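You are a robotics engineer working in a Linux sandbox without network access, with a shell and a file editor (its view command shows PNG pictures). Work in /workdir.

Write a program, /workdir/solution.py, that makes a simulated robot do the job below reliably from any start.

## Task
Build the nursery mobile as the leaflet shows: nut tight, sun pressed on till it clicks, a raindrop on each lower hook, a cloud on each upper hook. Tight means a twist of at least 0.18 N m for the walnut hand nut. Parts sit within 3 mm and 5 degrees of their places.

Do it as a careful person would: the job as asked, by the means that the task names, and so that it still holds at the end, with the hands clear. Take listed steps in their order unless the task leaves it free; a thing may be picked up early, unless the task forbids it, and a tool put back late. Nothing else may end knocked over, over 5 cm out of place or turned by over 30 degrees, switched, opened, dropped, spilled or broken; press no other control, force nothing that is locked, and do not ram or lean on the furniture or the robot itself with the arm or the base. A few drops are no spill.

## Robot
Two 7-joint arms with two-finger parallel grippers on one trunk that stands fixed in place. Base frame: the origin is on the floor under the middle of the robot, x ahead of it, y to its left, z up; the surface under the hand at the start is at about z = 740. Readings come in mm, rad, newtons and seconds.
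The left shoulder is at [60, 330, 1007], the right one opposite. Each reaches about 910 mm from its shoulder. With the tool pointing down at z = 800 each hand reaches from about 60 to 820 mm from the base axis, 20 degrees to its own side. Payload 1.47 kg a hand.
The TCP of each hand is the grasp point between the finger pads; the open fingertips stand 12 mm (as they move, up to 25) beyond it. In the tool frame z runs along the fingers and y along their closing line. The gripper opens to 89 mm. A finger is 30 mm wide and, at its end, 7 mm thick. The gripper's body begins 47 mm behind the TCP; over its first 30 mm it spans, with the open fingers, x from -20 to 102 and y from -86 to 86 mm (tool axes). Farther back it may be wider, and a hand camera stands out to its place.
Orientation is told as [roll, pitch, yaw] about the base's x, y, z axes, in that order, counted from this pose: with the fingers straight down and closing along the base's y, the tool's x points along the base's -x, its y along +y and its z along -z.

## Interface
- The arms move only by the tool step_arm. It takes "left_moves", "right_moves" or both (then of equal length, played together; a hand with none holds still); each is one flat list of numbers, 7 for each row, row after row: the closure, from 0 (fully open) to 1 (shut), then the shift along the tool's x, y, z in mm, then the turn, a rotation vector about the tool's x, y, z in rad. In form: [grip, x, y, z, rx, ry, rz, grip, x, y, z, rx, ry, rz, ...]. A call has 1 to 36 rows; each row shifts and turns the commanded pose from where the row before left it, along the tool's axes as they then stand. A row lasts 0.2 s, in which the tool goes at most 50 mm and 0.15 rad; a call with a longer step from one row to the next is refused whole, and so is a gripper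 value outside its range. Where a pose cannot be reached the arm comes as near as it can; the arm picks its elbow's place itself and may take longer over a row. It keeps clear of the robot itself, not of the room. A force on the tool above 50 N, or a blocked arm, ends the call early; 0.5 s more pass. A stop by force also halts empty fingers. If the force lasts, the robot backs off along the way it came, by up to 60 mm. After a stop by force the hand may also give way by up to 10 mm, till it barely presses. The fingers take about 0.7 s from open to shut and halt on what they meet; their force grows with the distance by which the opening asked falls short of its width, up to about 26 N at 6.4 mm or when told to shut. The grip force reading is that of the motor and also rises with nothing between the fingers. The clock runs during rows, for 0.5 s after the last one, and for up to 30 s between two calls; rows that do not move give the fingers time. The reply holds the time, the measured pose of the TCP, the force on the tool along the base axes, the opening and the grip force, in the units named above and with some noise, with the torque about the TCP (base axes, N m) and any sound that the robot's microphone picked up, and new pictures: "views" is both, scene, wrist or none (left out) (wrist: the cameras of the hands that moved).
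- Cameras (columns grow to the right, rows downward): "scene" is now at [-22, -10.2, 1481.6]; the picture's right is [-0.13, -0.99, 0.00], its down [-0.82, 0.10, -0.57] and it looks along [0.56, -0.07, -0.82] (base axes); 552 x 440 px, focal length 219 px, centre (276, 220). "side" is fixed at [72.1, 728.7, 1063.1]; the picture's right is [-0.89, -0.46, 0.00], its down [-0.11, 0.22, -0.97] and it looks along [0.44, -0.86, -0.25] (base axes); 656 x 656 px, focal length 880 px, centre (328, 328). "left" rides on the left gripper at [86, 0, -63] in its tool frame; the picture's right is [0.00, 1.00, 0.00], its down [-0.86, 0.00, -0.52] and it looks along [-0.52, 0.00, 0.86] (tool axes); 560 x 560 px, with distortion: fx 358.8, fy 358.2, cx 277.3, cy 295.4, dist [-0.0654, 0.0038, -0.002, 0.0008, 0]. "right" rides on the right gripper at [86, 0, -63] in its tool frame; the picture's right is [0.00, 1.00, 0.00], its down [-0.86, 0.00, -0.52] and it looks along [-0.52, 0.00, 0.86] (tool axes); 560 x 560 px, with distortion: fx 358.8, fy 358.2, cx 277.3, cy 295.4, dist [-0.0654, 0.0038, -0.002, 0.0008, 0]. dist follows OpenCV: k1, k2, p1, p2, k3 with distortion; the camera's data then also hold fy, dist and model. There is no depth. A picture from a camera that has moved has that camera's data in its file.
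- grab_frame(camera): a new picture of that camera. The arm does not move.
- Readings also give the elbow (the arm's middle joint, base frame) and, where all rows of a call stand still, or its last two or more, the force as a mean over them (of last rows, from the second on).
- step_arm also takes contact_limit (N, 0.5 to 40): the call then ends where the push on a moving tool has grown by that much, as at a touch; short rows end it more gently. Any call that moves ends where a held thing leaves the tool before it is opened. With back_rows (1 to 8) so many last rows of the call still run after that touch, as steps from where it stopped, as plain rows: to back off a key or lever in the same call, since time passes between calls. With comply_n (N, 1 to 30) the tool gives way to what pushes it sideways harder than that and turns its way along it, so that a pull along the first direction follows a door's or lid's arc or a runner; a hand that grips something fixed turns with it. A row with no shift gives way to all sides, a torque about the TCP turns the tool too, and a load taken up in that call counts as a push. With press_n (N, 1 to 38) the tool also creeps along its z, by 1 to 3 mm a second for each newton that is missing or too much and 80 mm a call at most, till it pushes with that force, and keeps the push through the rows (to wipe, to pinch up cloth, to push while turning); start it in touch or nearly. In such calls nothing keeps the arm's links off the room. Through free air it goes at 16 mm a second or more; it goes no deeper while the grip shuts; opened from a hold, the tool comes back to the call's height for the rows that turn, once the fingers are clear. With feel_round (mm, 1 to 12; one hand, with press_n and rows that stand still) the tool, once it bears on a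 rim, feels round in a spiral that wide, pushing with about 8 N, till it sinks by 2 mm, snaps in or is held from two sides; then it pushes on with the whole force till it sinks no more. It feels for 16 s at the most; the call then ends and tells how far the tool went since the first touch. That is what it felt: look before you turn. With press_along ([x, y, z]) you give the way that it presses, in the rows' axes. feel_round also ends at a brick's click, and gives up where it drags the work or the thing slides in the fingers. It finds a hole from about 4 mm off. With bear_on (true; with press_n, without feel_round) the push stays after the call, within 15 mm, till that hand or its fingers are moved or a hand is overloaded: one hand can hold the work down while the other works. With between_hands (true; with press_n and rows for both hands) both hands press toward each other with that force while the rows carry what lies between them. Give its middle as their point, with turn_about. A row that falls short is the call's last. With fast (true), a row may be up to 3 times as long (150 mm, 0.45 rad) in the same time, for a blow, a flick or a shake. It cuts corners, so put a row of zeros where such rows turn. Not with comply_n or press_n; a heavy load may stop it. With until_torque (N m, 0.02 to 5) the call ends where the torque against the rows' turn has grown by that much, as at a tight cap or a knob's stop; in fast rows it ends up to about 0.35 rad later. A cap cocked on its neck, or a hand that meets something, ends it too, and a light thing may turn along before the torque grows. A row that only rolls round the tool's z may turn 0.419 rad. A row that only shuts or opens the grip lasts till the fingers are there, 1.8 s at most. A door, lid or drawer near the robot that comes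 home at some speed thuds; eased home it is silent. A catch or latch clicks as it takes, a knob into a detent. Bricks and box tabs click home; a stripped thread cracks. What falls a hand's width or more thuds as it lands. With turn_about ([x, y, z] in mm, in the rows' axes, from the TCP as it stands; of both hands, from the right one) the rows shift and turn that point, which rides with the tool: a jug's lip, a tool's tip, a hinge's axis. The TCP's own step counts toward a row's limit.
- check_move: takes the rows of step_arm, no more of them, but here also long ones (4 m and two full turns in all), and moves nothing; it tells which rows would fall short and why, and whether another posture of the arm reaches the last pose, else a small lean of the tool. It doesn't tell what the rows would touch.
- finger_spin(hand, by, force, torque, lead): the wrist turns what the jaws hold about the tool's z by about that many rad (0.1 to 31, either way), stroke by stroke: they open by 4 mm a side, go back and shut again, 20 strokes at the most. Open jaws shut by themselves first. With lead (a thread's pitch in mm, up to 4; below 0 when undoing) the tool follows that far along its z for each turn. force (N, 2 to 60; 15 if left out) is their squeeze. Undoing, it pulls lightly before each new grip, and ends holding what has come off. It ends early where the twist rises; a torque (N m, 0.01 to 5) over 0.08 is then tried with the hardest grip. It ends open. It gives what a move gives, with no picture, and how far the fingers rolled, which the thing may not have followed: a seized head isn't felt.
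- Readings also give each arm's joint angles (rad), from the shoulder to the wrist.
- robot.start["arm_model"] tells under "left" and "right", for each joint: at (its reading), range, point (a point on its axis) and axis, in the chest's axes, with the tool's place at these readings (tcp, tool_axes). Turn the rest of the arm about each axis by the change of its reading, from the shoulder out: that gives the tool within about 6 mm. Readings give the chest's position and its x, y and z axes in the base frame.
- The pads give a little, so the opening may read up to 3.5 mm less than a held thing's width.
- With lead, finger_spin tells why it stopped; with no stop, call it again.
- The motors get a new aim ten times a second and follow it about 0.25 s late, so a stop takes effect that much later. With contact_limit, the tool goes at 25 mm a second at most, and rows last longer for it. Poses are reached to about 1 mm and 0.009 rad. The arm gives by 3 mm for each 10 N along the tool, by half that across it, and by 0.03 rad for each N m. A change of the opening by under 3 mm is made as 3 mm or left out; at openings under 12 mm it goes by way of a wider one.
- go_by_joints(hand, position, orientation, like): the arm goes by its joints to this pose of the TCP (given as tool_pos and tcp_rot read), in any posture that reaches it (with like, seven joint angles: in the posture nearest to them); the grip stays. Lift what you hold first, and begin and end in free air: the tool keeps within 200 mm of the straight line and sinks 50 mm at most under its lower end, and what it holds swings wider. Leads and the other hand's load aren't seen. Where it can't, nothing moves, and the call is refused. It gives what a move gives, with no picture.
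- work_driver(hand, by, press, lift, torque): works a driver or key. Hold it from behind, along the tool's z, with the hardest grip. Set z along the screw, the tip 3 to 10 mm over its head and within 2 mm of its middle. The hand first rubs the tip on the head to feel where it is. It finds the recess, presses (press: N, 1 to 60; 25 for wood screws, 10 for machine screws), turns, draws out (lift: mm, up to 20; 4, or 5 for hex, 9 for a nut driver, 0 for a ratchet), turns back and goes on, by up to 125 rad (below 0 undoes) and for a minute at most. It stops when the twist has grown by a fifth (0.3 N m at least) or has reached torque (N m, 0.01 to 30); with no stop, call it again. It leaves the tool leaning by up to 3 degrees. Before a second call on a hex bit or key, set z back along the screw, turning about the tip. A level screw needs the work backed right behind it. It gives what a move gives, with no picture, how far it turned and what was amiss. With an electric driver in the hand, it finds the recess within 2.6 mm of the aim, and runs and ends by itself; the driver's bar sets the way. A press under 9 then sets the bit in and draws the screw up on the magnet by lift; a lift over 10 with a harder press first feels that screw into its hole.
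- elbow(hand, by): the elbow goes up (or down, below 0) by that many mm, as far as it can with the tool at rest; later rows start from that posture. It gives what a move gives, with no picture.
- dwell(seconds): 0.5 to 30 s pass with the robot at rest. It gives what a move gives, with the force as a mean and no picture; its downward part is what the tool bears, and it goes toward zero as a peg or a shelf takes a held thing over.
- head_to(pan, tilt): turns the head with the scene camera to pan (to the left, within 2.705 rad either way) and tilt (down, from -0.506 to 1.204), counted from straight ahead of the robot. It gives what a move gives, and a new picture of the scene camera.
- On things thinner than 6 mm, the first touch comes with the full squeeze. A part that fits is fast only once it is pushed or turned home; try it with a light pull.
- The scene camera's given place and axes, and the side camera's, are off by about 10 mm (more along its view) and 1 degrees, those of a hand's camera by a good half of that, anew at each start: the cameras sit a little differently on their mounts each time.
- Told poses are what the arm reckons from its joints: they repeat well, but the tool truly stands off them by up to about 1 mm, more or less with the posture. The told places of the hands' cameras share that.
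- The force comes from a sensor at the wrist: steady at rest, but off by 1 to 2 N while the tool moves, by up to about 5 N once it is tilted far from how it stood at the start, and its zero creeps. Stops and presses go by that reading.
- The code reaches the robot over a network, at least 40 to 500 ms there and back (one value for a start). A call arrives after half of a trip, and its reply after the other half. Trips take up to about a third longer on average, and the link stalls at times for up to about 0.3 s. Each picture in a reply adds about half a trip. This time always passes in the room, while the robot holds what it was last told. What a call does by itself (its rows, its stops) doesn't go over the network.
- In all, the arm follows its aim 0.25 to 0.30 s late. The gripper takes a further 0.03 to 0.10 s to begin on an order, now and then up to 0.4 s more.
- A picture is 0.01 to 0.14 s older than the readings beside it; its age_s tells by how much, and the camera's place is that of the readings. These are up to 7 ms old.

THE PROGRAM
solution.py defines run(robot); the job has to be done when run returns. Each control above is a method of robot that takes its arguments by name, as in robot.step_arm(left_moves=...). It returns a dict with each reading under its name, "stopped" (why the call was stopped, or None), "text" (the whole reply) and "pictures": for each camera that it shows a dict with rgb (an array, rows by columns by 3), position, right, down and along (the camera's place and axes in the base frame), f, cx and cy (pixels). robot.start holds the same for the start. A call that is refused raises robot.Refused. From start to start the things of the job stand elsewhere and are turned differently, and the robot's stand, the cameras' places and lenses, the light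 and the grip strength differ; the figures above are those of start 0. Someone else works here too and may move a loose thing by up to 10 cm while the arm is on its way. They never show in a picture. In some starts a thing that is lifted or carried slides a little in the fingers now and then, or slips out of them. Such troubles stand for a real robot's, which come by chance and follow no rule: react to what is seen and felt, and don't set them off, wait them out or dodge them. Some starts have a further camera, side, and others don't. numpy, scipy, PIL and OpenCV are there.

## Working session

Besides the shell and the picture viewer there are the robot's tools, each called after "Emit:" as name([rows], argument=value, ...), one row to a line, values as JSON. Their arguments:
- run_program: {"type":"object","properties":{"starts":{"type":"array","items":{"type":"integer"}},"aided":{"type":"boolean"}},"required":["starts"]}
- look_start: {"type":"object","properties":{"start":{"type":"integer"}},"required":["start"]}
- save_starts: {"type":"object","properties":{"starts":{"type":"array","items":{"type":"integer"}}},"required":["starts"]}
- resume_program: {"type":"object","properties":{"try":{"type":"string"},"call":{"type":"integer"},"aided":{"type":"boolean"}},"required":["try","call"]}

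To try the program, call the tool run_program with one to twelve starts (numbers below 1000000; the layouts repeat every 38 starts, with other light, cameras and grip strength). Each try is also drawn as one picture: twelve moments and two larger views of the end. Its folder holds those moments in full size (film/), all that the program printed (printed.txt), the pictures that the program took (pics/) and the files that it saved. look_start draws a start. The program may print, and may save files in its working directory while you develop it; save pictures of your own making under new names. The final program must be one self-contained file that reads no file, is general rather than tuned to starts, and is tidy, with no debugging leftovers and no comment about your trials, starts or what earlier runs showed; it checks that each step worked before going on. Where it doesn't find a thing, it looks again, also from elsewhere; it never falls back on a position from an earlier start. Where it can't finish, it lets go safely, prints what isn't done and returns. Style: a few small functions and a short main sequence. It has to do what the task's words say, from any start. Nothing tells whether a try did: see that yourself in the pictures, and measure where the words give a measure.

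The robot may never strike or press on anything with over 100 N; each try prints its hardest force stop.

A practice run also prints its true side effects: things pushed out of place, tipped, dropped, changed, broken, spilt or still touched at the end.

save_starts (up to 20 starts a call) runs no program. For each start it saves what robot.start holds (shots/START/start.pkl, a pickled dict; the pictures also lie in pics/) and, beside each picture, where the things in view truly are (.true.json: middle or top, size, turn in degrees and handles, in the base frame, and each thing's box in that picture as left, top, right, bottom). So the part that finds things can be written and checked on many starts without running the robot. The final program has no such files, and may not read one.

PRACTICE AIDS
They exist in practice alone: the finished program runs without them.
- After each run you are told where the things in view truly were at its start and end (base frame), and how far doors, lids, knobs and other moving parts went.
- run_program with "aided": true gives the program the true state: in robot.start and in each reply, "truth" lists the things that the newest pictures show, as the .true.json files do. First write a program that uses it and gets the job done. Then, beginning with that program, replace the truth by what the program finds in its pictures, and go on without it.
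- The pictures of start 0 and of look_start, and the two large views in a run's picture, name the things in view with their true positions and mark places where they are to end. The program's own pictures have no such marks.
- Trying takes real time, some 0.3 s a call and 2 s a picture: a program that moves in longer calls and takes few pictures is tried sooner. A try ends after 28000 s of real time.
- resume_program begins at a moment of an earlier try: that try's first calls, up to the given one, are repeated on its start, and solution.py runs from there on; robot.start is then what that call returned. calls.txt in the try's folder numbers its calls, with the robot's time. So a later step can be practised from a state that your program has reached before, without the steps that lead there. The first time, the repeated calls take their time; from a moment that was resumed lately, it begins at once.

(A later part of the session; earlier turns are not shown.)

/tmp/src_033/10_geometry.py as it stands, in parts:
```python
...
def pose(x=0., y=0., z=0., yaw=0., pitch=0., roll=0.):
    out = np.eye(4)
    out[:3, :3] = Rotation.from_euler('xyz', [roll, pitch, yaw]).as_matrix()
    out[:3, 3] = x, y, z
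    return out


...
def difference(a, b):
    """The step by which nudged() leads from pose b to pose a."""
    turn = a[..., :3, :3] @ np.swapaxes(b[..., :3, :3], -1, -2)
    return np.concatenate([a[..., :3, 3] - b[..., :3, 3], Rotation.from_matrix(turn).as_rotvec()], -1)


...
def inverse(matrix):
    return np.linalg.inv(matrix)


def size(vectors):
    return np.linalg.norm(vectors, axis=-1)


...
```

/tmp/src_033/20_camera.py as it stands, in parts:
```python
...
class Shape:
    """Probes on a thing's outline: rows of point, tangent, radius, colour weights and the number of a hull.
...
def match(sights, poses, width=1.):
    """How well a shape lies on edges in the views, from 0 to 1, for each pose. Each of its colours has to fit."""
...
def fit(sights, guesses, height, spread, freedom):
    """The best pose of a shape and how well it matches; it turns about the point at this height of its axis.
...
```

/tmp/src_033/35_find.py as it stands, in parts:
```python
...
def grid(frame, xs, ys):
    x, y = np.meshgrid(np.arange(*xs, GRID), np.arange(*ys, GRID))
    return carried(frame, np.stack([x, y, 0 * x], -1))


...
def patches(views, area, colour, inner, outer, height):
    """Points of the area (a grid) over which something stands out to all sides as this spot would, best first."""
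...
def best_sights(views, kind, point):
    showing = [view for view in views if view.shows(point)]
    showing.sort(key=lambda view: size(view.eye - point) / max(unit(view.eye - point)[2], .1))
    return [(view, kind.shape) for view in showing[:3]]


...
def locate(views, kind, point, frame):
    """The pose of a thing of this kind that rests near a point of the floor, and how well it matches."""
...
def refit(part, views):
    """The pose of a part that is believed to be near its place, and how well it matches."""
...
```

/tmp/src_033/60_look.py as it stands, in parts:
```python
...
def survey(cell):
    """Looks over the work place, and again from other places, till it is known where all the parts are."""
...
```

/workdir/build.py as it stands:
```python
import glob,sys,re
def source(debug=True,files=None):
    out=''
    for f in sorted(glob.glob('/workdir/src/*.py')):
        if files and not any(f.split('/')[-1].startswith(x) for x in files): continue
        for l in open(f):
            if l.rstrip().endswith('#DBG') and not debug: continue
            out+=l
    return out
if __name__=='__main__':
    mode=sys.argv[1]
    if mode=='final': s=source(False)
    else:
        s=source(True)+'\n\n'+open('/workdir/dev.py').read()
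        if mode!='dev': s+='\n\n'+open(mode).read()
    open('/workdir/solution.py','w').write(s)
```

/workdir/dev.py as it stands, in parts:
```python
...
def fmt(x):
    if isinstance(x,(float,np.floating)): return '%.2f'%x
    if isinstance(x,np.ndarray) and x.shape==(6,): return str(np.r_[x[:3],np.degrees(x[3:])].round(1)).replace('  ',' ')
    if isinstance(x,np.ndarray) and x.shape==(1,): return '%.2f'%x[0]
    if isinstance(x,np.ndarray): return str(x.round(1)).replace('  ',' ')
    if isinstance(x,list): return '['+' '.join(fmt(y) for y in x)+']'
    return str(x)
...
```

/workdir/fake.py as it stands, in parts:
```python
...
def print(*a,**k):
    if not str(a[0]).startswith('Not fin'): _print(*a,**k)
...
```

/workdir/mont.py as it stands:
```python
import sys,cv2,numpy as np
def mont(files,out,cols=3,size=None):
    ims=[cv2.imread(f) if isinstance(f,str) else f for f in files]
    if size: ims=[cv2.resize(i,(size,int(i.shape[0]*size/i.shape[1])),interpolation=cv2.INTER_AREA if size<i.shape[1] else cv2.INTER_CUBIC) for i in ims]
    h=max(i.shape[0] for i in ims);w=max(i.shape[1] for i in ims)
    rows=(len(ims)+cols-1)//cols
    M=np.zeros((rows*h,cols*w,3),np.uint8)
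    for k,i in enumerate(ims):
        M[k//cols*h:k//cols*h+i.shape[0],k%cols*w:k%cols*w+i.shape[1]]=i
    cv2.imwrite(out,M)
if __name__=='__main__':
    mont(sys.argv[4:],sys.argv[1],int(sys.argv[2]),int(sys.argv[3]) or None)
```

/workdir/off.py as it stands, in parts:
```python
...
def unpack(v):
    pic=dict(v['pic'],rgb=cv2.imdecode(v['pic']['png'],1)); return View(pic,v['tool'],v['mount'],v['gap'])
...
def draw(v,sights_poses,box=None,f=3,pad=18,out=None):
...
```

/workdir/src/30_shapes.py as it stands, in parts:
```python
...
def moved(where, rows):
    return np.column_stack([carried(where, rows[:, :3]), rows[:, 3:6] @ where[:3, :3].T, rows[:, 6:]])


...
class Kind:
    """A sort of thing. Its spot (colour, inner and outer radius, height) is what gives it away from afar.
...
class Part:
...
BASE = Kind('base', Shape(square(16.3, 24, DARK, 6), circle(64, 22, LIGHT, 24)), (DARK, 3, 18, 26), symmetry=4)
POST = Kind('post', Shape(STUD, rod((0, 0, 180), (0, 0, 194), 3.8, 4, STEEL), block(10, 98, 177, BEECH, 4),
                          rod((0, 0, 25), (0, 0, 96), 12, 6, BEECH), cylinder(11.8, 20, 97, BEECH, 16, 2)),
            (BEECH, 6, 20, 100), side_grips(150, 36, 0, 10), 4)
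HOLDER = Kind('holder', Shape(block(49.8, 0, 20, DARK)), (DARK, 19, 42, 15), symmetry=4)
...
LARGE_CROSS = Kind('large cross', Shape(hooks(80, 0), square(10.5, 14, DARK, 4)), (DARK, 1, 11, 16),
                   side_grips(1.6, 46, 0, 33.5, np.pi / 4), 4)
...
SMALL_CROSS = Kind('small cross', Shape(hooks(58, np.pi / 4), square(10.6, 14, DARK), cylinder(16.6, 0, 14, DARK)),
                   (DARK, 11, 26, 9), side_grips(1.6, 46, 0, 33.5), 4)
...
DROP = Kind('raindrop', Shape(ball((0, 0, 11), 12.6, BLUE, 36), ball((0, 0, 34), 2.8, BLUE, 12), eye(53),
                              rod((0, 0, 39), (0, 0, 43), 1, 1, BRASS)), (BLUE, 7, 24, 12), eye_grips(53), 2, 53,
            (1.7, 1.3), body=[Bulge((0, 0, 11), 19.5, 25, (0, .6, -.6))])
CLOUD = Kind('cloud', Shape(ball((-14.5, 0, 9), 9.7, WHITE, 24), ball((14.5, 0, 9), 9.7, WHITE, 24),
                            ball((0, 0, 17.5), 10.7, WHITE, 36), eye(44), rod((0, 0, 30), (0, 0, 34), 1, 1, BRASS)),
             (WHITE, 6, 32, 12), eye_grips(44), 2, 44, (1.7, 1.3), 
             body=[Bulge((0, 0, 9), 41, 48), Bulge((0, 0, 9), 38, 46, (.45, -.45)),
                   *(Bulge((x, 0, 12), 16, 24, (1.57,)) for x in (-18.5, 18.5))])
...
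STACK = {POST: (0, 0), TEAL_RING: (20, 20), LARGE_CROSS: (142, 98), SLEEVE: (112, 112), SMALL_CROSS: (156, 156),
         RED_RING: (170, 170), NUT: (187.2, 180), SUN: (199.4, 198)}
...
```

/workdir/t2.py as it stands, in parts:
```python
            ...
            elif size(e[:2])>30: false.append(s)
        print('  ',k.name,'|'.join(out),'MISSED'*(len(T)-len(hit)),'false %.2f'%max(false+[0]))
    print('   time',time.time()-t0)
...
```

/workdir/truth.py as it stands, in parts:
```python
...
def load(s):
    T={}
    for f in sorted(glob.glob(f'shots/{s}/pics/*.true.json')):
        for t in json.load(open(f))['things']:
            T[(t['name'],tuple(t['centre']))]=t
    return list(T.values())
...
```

Emit:
run_program(starts=[26])

```text
start 26: the program ran to its end; ended at 38 s after 31 calls; force stops 0; side effects: none; picture: runs/036_start26/film.png
truly, at the start (base frame, mm): mobile post middle [528.0, 99.0, 852.0], turned -91.0 degrees; teal felt ring middle [516.0, 240.0, 752.0], turned -91.0 degrees; large hook cross middle [335.0, 184.0, 756.0], turned -91.0 degrees; white spacer sleeve middle [536.0, 170.0, 769.0], turned -73.0 degrees; small hook cross middle [480.0, -210.0, 756.0], turned -91.0 degrees; red spacer ring middle [283.0, -113.0, 752.0], turned 176.0 degrees; blue felt raindrop middle [288.0, -260.0, 779.0], turned 43.0 degrees; white felt cloud middle [306.0, -166.0, 774.0], turned -91.0 degrees; blue felt raindrop middle [367.0, -354.0, 748.0], turned -176.0 degrees; white felt cloud middle [359.0, -145.0, 774.0], turned -83.0 degrees; blue felt raindrop middle [227.0, -176.0, 779.0], turned -61.0 degrees; white felt cloud middle [465.0, -300.0, 774.0], turned 172.0 degrees; blue felt raindrop middle [239.0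, -263.0, 779.0], turned -91.0 degrees; white felt cloud middle [346.0, -249.0, 774.0], turned 152.0 degrees; walnut hand nut middle [280.0, 4.0, 754.0], turned -138.0 degrees; yellow felt sun middle [523.0, -23.0, 762.0], turned 60.0 degrees
truly, at the end (base frame, mm): mobile post middle [528.0, 99.0, 852.0], turned -91.0 degrees; teal felt ring middle [516.0, 240.0, 752.0], turned -91.0 degrees; large hook cross middle [335.0, 184.0, 756.0], turned -91.0 degrees; white spacer sleeve middle [536.0, 170.0, 769.0], turned -73.0 degrees; small hook cross middle [480.0, -210.0, 756.0], turned -91.0 degrees; red spacer ring middle [283.0, -113.0, 752.0], turned 176.0 degrees; blue felt raindrop middle [288.0, -260.0, 779.0], turned 43.0 degrees; white felt cloud middle [306.0, -166.0, 774.0], turned -91.0 degrees; blue felt raindrop middle [367.0, -354.0, 748.0], turned -176.0 degrees; white felt cloud middle [359.0, -145.0, 774.0], turned -83.0 degrees; blue felt raindrop middle [227.0, -176.0, 779.0], turned -61.0 degrees; white felt cloud middle [465.0, -300.0, 774.0], turned 172.0 degrees; blue felt raindrop middle [239.0, -263.0, 779.0], turned -91.0 degrees; white felt cloud middle [346.0, -249.0, 774.0], turned 152.0 degrees; walnut hand nut middle [280.0, 4.0, 754.0], turned -138.0 degrees; yellow felt sun middle [523.0, -23.0, 762.0], turned 60.0 degrees
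1 [180. -94. 839.] [  60. -103. 1067.] left hand would fall short: row 1 (row 1: the arm would meet the other arm; short by 20.0 mm and 0.384 rad; no clear posture reaches the last pose from here; it does with the tool turned by [-0.175, -
go_by_joints was refused: it found no way there; nothing moved
0.9 [184. -88. 842.] [  78.  -96. 1077.] left hand would fall short: row 1 (row 1: the arm would meet the other arm; short by 9.0 mm and 0.175 rad; no clear posture reaches the last pose from here; it does with the tool turned by [-0.175, -0
go_by_joints was refused: it found no way there; nothing moved
0.8 [187. -82. 846.] [  94.  -88. 1087.] every row is in reach
ok [ 1.45  0.26  0.04  2.11 -0.52  1.14 -0.52]
1 [178. -43. 836.] [  90.   61. 1055.] every row is in reach
ok [ 1.31 -0.1   0.15  2.68 -1.28  0.6  -0.95]
0 200 900 ok [ 1.17 -0.29  0.    2.54 -0.    0.89 -1.97] [ 170.   70. 1147.]
0 150 900 ok [ 1.3  -0.34  0.    2.59 -0.    0.89 -1.84] [ 130.   73. 1147.]
0 100 900 ok [ 1.45 -0.38  0.    2.62 -0.    0.9  -1.69] [  91.   75. 1147.]
0 50 900 ok [ 1.6  -0.39  0.    2.63 -0.    0.9  -1.54] [  52.   76. 1147.]
0 0 900 go_by_joints was refused: it found no way there; nothing moved [ 1.75 -0.37  0.    2.61 -0.    0.9  -1.39] [  14.   75. 1147.]
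1.5707963267948966 200 900 ok [ 1.17 -0.29  0.    2.54 -0.    0.89 -0.4 ] [ 170.   70. 1147.]
1.5707963267948966 150 900 ok [ 1.3  -0.34  0.    2.59 -0.    0.89 -0.27] [ 130.   73. 1147.]
1.5707963267948966 100 900 ok [ 1.45 -0.38  0.    2.62 -0.    0.9  -0.12] [  91.   75. 1147.]
1.5707963267948966 50 900 ok [ 1.6  -0.39  0.    2.63 -0.    0.9   0.03] [  52.   76. 1147.]
1.5707963267948966 0 900 go_by_joints was refused: it found no way there; nothing moved [ 1.75 -0.37  0.    2.61 -0.    0.9   0.18] [  14.   75. 1147.]
3.141592653589793 200 900 ok [ 1.17 -0.29  0.    2.54 -0.    0.89  1.17] [ 170.   70. 1147.]
3.141592653589793 150 900 ok [ 1.3  -0.34  0.    2.59 -0.    0.89  1.3 ] [ 130.   73. 1147.]
3.141592653589793 100 900 ok [ 1.45 -0.38  0.    2.62 -0.    0.9   1.45] [  91.   75. 1147.]
3.141592653589793 50 900 ok [ 1.6  -0.39  0.    2.63 -0.    0.9   1.6 ] [  52.   76. 1147.]
3.141592653589793 0 900 ok [ 1.75 -0.37  0.    2.61 -0.    0.9   1.75] [  14.   75. 1147.]
```

```bash
cd /workdir; grep -v "identify\|POSTURE\|^[0-9]* [0-9]*s    " runs/034_start36/notes.txt | grep -B6 -A4 "missed" | cut -c1-220 | head -60; grep -h "missed" runs/03*/notes.txt | sort | awk '{$1="";$2="";print}' | sort | uniq -c
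```

```text
90 164s confirm post 0.56 [-0.3 0. -0.2 -0.1 0. -1. ] TRUE e[0.5 0. 0.5] yaw -0 tilt 0/0
90 164s === STEP 4 trials
90 164s aside teal ring [615.9 289.5 747.2] 14.57 [ 328.1 -104.3 747. ]
90 164s pick teal ring left [615.9 289.5 747.2] worth 14.64 grip body
98 176s   seen teal ring 0.93 [616. 290.1 747. ] [ 0.  0.6 -0.2 -0. -0.  0. ] TRUE e[-0.  0.1 -0. ] yaw 0 tilt 0/0
101 183s   shut 63.60 [ 0.3 0.8 -0.2] [ 0.1 0. -0.5 0.  0. -0. ]
102 184s TROUBLE the fingers missed the teal ring
122 216s aside red ring [404.8  4.7 747.1] 15.69 [ 328.1 -104.3 747. ]
122 216s pick red ring right [404.8  4.7 747.1] worth 15.04 grip 0
128 229s   seen red ring 0.91 [405.  4.4 747.1] [ 0.3 -0.2 -0.  0. -0.  0. ] TRUE e[1. 0.4 0.1] yaw 0 tilt 0/0
131 235s   shut 25.90 [-0.3 -0.2 0.1] [-0.2 0.  0.5 0.  0. -0. ]
      1   TROUBLE the fingers missed the teal ring
```

```bash
cd /workdir; cat t17.py; cat t19.py; cat t24.py; grep -n "hold \|learn" runs/033_start32/notes.txt | cut -c1-200 | head; ls runs/033_start32/*.pkl | xargs -n1 basename | head -30 | tr '\n' ' '
```

```text
from off import *
KINDS={k.name:k for k in (BASE,HOLDER,*STACK,DROP,CLOUD)}
class A: pass
def record(*a,**k): pass
QUIET+=['hold','  learn']
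for f in sorted(glob.glob('runs/%s*/rec*hold.pkl'%sys.argv[1])):
    r=pickle.load(open(f,'rb')); K=KINDS[r['kind']]
    v=unpack(r['view']); g=min(K.grips+K.spare_grips,key=lambda g:size(difference(inverse(g.tool),r['prior'])*[1,1,1,30,30,30]))
    arm=A(); arm.grip=g; arm.load=Part(K); arm.gap=v.gap; arm.mount=v.camera; arm.has=lambda w:True; arm.look=lambda:v; arm.hold=r['prior']; arm.tool=np.eye(4)
    learn_hold(arm); base=arm.hold
    def go(prior):
        arm.hold=prior
        try: check_hold(arm,v)
        except Trouble: return None
        return arm.hold
    c=K.spot[3] if not K.eye else K.eye
    def err(a,b): return difference(a@pose(z=c),b@pose(z=c))[[0,2,4]]*[1,1,57.3]
    E=[]
    for dx,dz,dr in ((0,0,0),(0,6,0),(0,-6,0),(5,0,0),(-4,3,0),(0,0,.12),(0,3,-.1)):
        got=go(stirred(base,pose(z=17),[dx,0,dz,0,dr,0])[0]); E.append('LOST' if got is None else '%.1f,%.1f,%.0f'%tuple(err(got,base)))
    print(f[14:-9].replace('rec_',''),K.name,len(arm.outline.probes),'%.1f,%.1f'%tuple(err(base,r['prior'])[:2]),'q%.2f'%match([(v,arm.outline)],base)[0],'|',' '.join(E))
from off import *
import os
if not os.environ.get('V'): QUIET+=['identify']
for f in sys.argv[1:]:
    r=pickle.load(open(f,'rb')); views=[unpack(v) for v in r['views']]; D['truth']=r['truth']
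    cell=Cell(Rb); cell.frame=cell.base.pose=r['frame']
    def no(*a): raise Trouble()
    cell.look_at=no
    t=time.time(); identify(cell,views); bad=[]
    for p in cell.parts:
        if p.pose is None:
            T=[t for t in r['truth'] if NAMES.get(t['name']) is p.kind]
            bad.append((p.kind.name,'LOST',[(carried(inverse(cell.frame),np.array([t['centre']]))[0].round().tolist(),t['tilt']) for t in T] if len(T)==1 else ''))
        else:
            e=true_error(p,p.pose); v=[float(x) for x in e.split('[')[1].split(']')[0].split()]; a,b=map(float,e.split('tilt ')[1].split('/'))
            if size(np.array(v))>5 or abs(a-b)>12: bad.append((p.kind.name,e))
    print(f.split('/')[1],'%.0fs'%(time.time()-t),bad,flush=True)
from off import *
ims=[]
for f in sys.argv[1:]:
    r=pickle.load(open(f,'rb')); views=[unpack(v) for v in r['views']]
    H=pose(*(r['frame'][:2,3]+[118,107]),747,heading(r['frame']))
    for v,_ in best_sights(views,HOLDER,H[:3,3]+15*UP):
        c=v.pixels(H[:3,3]+40*UP); box=np.r_[np.clip(c-110,0,340),np.clip(c-110,0,340)+220].astype(int)
        ims.append(label(draw(v,[(HOLDER.shape,H),(POST.shape,H@pose(z=2))],box,out=480),'%.2f %.2f'%(match([(v,HOLDER.shape)],H)[0],match([(v,POST.shape)],H@pose(z=2))[0])))
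    ims+=[0*ims[0]]*(-len(ims)%3)
cv2.imwrite('v/a.png',np.vstack([np.hstack(ims[i:i+3]) for i in range(0,len(ims),3)]))
48:77 135s   learn 0.67 0.76 [ 0.6 -0.2 -0. -0. -0. -0. ] TRUE e[-0.4 -0.3 -0.3] yaw 2 tilt 0/2
54:93 170s   learn 0.79 0.80 [ 0.1 -0.1 -0.  0.  0.  0. ] TRUE e[-0.1 0.3 0. ] yaw -1 tilt 0/0
60:111 207s   learn 0.60 0.65 [-0.3 -0.1 0.  0. -0.  0. ] TRUE e[-0.7 0.4 -0.2] yaw -1 tilt 0/0
61:117 218s hold post 9.90 0.37 slid 0.40 [ 0.2 0.2 -1.7 -0.1 0.1 0. ] TRUE e[-0.4 0.7 23.5] yaw -0 tilt 0/0
rec_068_survey.pkl rec_073_pick.pkl rec_077_learn.pkl rec_085_pick.pkl rec_089_pick.pkl rec_093_learn.pkl rec_100_pick.pkl rec_107_pick.pkl rec_111_learn.pkl rec_117_hold.pkl rec_117_track.pkl rec_398_survey.pkl rec_404_pick.pkl rec_422_survey.pkl rec_428_pick.pkl rec_446_survey.pkl rec_452_pick.pkl state_01.pkl state_02.pkl state_03.pkl state_04.pkl 
```

```bash
cd /workdir; export OMP_NUM_THREADS=1; cat > t25.py <<'E'
from off import *
ims=[]
a=pickle.load(open('runs/033_start32/rec_111_learn.pkl','rb')); b=pickle.load(open('runs/033_start32/rec_117_hold.pkl','rb'))
va,vb=unpack(a['view']),unpack(b['view']); out=Shape(b['shape'])
ims.append(draw(va,[(out,b['prior'])],(0,0,560,560),f=1)); ims.append(draw(vb,[(out,b['prior'])],(0,0,560,560),f=1)); ims.append(draw(vb,[(POST.shape,pose(z=23.5)@b['prior'])],(0,0,560,560),f=1))
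cv2.imwrite('v/a.png',np.hstack(ims))
for v in(va,vb):
  for sh in(out,POST.shape): print(match([(v,sh)],np.array([pose(z=d)@b['prior'] for d in range(-6,40,2)])).round(2))
E
python t25.py
```

```text
[0.56 0.61 0.6  0.65 0.59 0.58 0.55 0.52 0.41 0.38 0.34 0.35 0.36 0.35 0.36 0.36 0.36 0.33 0.36 0.33 0.32 0.34 0.32]
[0.57 0.6  0.59 0.6  0.61 0.59 0.58 0.57 0.49 0.46 0.43 0.44 0.42 0.42 0.42 0.37 0.38 0.38 0.38 0.35 0.37 0.36 0.34]
[0.34 0.39 0.4  0.37 0.38 0.39 0.38 0.39 0.4  0.43 0.46 0.48 0.5  0.51 0.55 0.57 0.55 0.57 0.58 0.57 0.53 0.47 0.42]
[0.36 0.38 0.4  0.37 0.39 0.4  0.38 0.4  0.41 0.44 0.46 0.48 0.5  0.53 0.54 0.58 0.65 0.64 0.65 0.65 0.61 0.58 0.54]
```

View /workdir/v/a.png

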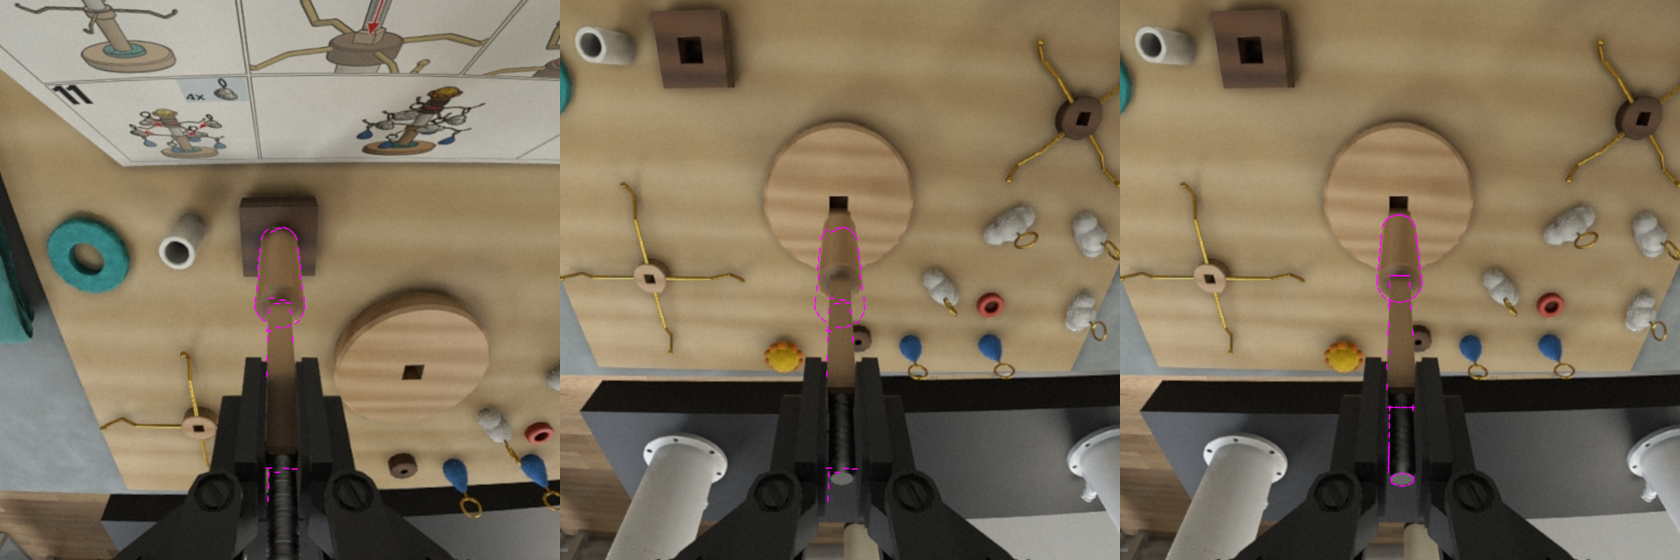

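```bash
cd /workdir; export OMP_NUM_THREADS=1; cat > t26.py <<'E'
from off import *
KINDS={k.name:k for k in (BASE,HOLDER,*STACK,DROP,CLOUD)}
res={}
for f in sorted(glob.glob('runs/03[13]*/rec*hold.pkl')):
    r=pickle.load(open(f,'rb')); K=KINDS[r['kind']]; v=unpack(r['view']); hold=r['prior']
    if r['shape'].shape[1]!=14: continue
    sights=[(v,Shape(r['shape']))]; height=(inverse(hold)@pose(z=17))[2,3]; turn=.03*(K in(LARGE_CROSS,SMALL_CROSS))
    fall=-hold[:3,2]*[1,0,1]
    a=fit(sights,hold,height,[1,0,4,0,.04,turn],[1,.3,4,.003,.02,turn])
    b=fit(sights,np.array([pose(*fall*w)@hold for w in range(10,41,2)]),height,[1,0,1,0,.04,turn],[1,.3,2,.003,.02,turn])
    res.setdefault(K.name,[]).append((a[1],b[1]))
    if b[1]>a[1]+.03: print(f,K.name,'%.2f %.2f'%(a[1],b[1]),fmt(difference(b[0],hold)),fmt(difference(a[0],hold)),'gap',v.gap)
for k,x in res.items(): x=np.array(x); print(k,len(x),'near min %.2f med %.2f'%(x[:,0].min(),np.median(x[:,0])),'far-near med %.2f'%np.median(x[:,1]-x[:,0]))
E
time python t26.py
```

```text
runs/033_start17/rec_120_hold.pkl post 0.55 0.60 [ 0.7 -0.  6.3 0.  0.9 0. ] [ 0.1 0.  0.2 -0.  0.1 0. ] gap 9.9
runs/033_start17/rec_247_hold.pkl teal ring 0.00 0.14 [ 7.4 -0.  6.9 -0.  6.9 -0. ] [-0.3 -0. -1.9 -0. -0.  0. ] gap 56.7
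runs/033_start17/rec_322_hold.pkl teal ring 0.00 0.19 [ 6.9 -0.  8.1 -0.  6.7 -0. ] [-0. -0. -0.4 -0. -0.  0. ] gap 56.1
runs/033_start18/rec_294_hold.pkl teal ring 0.01 0.14 [ 9.7 0. 12. -0.  5.5 -0. ] [ 0. -0. -0.3 0. -0.1 -0. ] gap 54.7
runs/033_start26/rec_174_hold.pkl teal ring 0.00 0.10 [10.9 0.1 12.7 -0.  1.9 -0. ] [ 0.1 0.  1.8 0. -0.1 -0. ] gap 56.5
runs/033_start26/rec_572_hold.pkl cloud 0.01 0.06 [-6.1 0.1 31.8 -0. -5.6 0. ] [ 0.2 0.  0.4 -0.  0.1 0. ] gap 0.0
runs/033_start30/rec_365_hold.pkl teal ring 0.00 0.09 [27.  0. 29.1 0.  4.4 0. ] [0. 0. 0. 0. 0. 0.] gap 56.3
runs/033_start32/rec_117_hold.pkl post 0.40 0.59 [-0.9 0.3 27.7 -0.1 -1.  0. ] [ 0.2 0.2 -1.7 -0.1 0.1 0. ] gap 9.9
runs/033_start36/rec_363_hold.pkl teal ring 0.00 0.11 [27.2 0.1 32. -0. -5.6 0. ] [0. 0. 0. 0. 0. 0.] gap 56.4
post 11 near min 0.40 med 0.57 far-near med 0.01
teal ring 49 near min 0.00 med 0.73 far-near med -0.55
large cross 3 near min 0.79 med 0.87 far-near med -0.71
sleeve 3 near min 0.64 med 0.65 far-near med -0.47
small cross 3 near min 0.75 med 0.88 far-near med -0.74
red ring 3 near min 0.76 med 0.77 far-near med -0.13
nut 3 near min 0.71 med 0.73 far-near med -0.38
sun 3 near min 0.65 med 0.77 far-near med 0.01
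raindrop 12 near min 0.85 med 0.88 far-near med -0.02
cloud 13 near min 0.01 med 0.82 far-near med -0.06
real	0m6.912s
user	0m6.257s
sys	0m0.354s
```

```bash
cd /workdir; export OMP_NUM_THREADS=1; cat > t27.py <<'E'
from off import *
STAND=Kind('stand',Shape(HOLDER.shape.probes,moved(pose(z=2),POST.shape.probes)),HOLDER.spot,symmetry=4)
for d in sorted(glob.glob('runs/029*')+glob.glob('runs/03[134]*'))[int(sys.argv[1])::2]:
    f=sorted(glob.glob(d+'/rec*survey.pkl'))
    if not f: continue
    r=pickle.load(open(f[0],'rb')); views=[unpack(v) for v in r['views']]; F=r['frame']
    area=grid(F,(-200,160),(-290,290)); H=F[:2,3]+[118,107]
    P=patches(views,area,*STAND.spot)[:8]
    R=[locate(views,STAND,p,F) for p in P]; good=[i for i,(w,q) in enumerate(R) if q and size(w[:2,3]-H)<6]
    bad=max([q for i,(w,q) in enumerate(R) if i not in good],default=0)
    pq=refit(Part(POST,R[good[0]][0]@pose(z=2)),[v for v,_ in best_sights(views,POST,np.r_[H,847])])[1] if good else 0
    print(d[5:],'rank',good,'true %.2f'%max([R[i][1] for i in good],default=0),'false %.2f'%bad,'post refit %.2f'%pq,flush=True)
E
(python t27.py 0 > /tmp/a0 & python t27.py 1 > /tmp/a1; wait); cat /tmp/a0 /tmp/a1 | sort
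```

```text
029_start0 rank [0, 2] true 0.73 false 0.28 post refit 0.68
029_start39 rank [0] true 0.69 false 0.33 post refit 0.66
029_start41 rank [0] true 0.71 false 0.31 post refit 0.65
029_start42 rank [0, 2] true 0.69 false 0.29 post refit 0.64
029_start43 rank [0] true 0.71 false 0.25 post refit 0.65
029_start45 rank [1] true 0.70 false 0.29 post refit 0.62
029_start52 rank [0] true 0.72 false 0.30 post refit 0.66
029_start57 rank [0] true 0.69 false 0.27 post refit 0.63
029_start58 rank [0] true 0.73 false 0.30 post refit 0.68
029_start59 rank [0] true 0.71 false 0.28 post refit 0.67
031_start10 rank [0] true 0.73 false 0.39 post refit 0.69
031_start11 rank [0] true 0.71 false 0.31 post refit 0.65
031_start13 rank [0] true 0.71 false 0.28 post refit 0.66
031_start14 rank [0] true 0.73 false 0.30 post refit 0.68
031_start15 rank [0] true 0.70 false 0.29 post refit 0.66
031_start16 rank [0, 2] true 0.75 false 0.33 post refit 0.69
031_start3 rank [0] true 0.72 false 0.33 post refit 0.66
031_start5 rank [0] true 0.68 false 0.29 post refit 0.65
031_start6 rank [0] true 0.70 false 0.31 post refit 0.66
031_start7 rank [0] true 0.70 false 0.29 post refit 0.62
031_start8 rank [0] true 0.67 false 0.29 post refit 0.62
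031_start9 rank [0] true 0.72 false 0.28 post refit 0.69
033_start17 rank [0] true 0.73 false 0.37 post refit 0.61
033_start18 rank [0, 1] true 0.70 false 0.32 post refit 0.60
033_start22 rank [0] true 0.73 false 0.29 post refit 0.69
033_start23 rank [0] true 0.72 false 0.28 post refit 0.66
033_start25 rank [0] true 0.63 false 0.33 post refit 0.57
033_start26 rank [0] true 0.72 false 0.27 post refit 0.67
033_start28 rank [0] true 0.72 false 0.33 post refit 0.65
033_start29 rank [0] true 0.69 false 0.31 post refit 0.64
033_start30 rank [0] true 0.71 false 0.30 post refit 0.64
033_start32 rank [0] true 0.73 false 0.30 post refit 0.65
033_start33 rank [0] true 0.71 false 0.31 post refit 0.65
033_start36 rank [0] true 0.71 false 0.28 post refit 0.67
034_start17 rank [0] true 0.73 false 0.37 post refit 0.62
034_start18 rank [0, 1] true 0.69 false 0.31 post refit 0.58
034_start22 rank [0] true 0.74 false 0.30 post refit 0.67
034_start23 rank [0] true 0.72 false 0.27 post refit 0.68
034_start26 rank [0] true 0.72 false 0.26 post refit 0.66
034_start28 rank [0] true 0.72 false 0.32 post refit 0.63
034_start29 rank [0] true 0.70 false 0.31 post refit 0.64
034_start30 rank [0] true 0.71 false 0.29 post refit 0.64
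034_start33 rank [0] true 0.71 false 0.28 post refit 0.65
034_start36 rank [0] true 0.71 false 0.29 post refit 0.67
034_start39 rank [0, 3] true 0.72 false 0.32 post refit 0.68
034_start43 rank [0] true 0.71 false 0.27 post refit 0.66
```

```bash
cd /workdir; export OMP_NUM_THREADS=1; cat > t28.py <<'E'
from off import *
ims=[]
for f in sorted(glob.glob('runs/03[34]*/rec*survey.pkl')):
    r=pickle.load(open(f,'rb')); t=[t for t in r['truth'] if t['name']=='mobile post']
    if t and t[0]['tilt']>30:
        t=t[0]; print(f,t['centre'],t['yaw'],t['tilt'])
        if not any(f.split('/')[1]==g for g,_ in ims):
            views=[unpack(v) for v in r['views']]
            for v,_ in best_sights(views,POST,np.array(t['centre'],float)): ims.append((f.split('/')[1],v.picture['rgb'][...,::-1]))
mont([i for _,i in ims],'v/a.png',3)
E
python t28.py
```

```text
runs/033_start22/rec_242_survey.pkl [314.0, 73.0, 759.0] -30.0 90
runs/033_start22/rec_287_survey.pkl [314.0, 73.0, 759.0] -30.0 90
runs/033_start32/rec_398_survey.pkl [555.0, 297.0, 759.0] 115.0 90
runs/033_start32/rec_422_survey.pkl [555.0, 297.0, 759.0] 115.0 90
runs/033_start32/rec_446_survey.pkl [555.0, 297.0, 759.0] 115.0 90
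```

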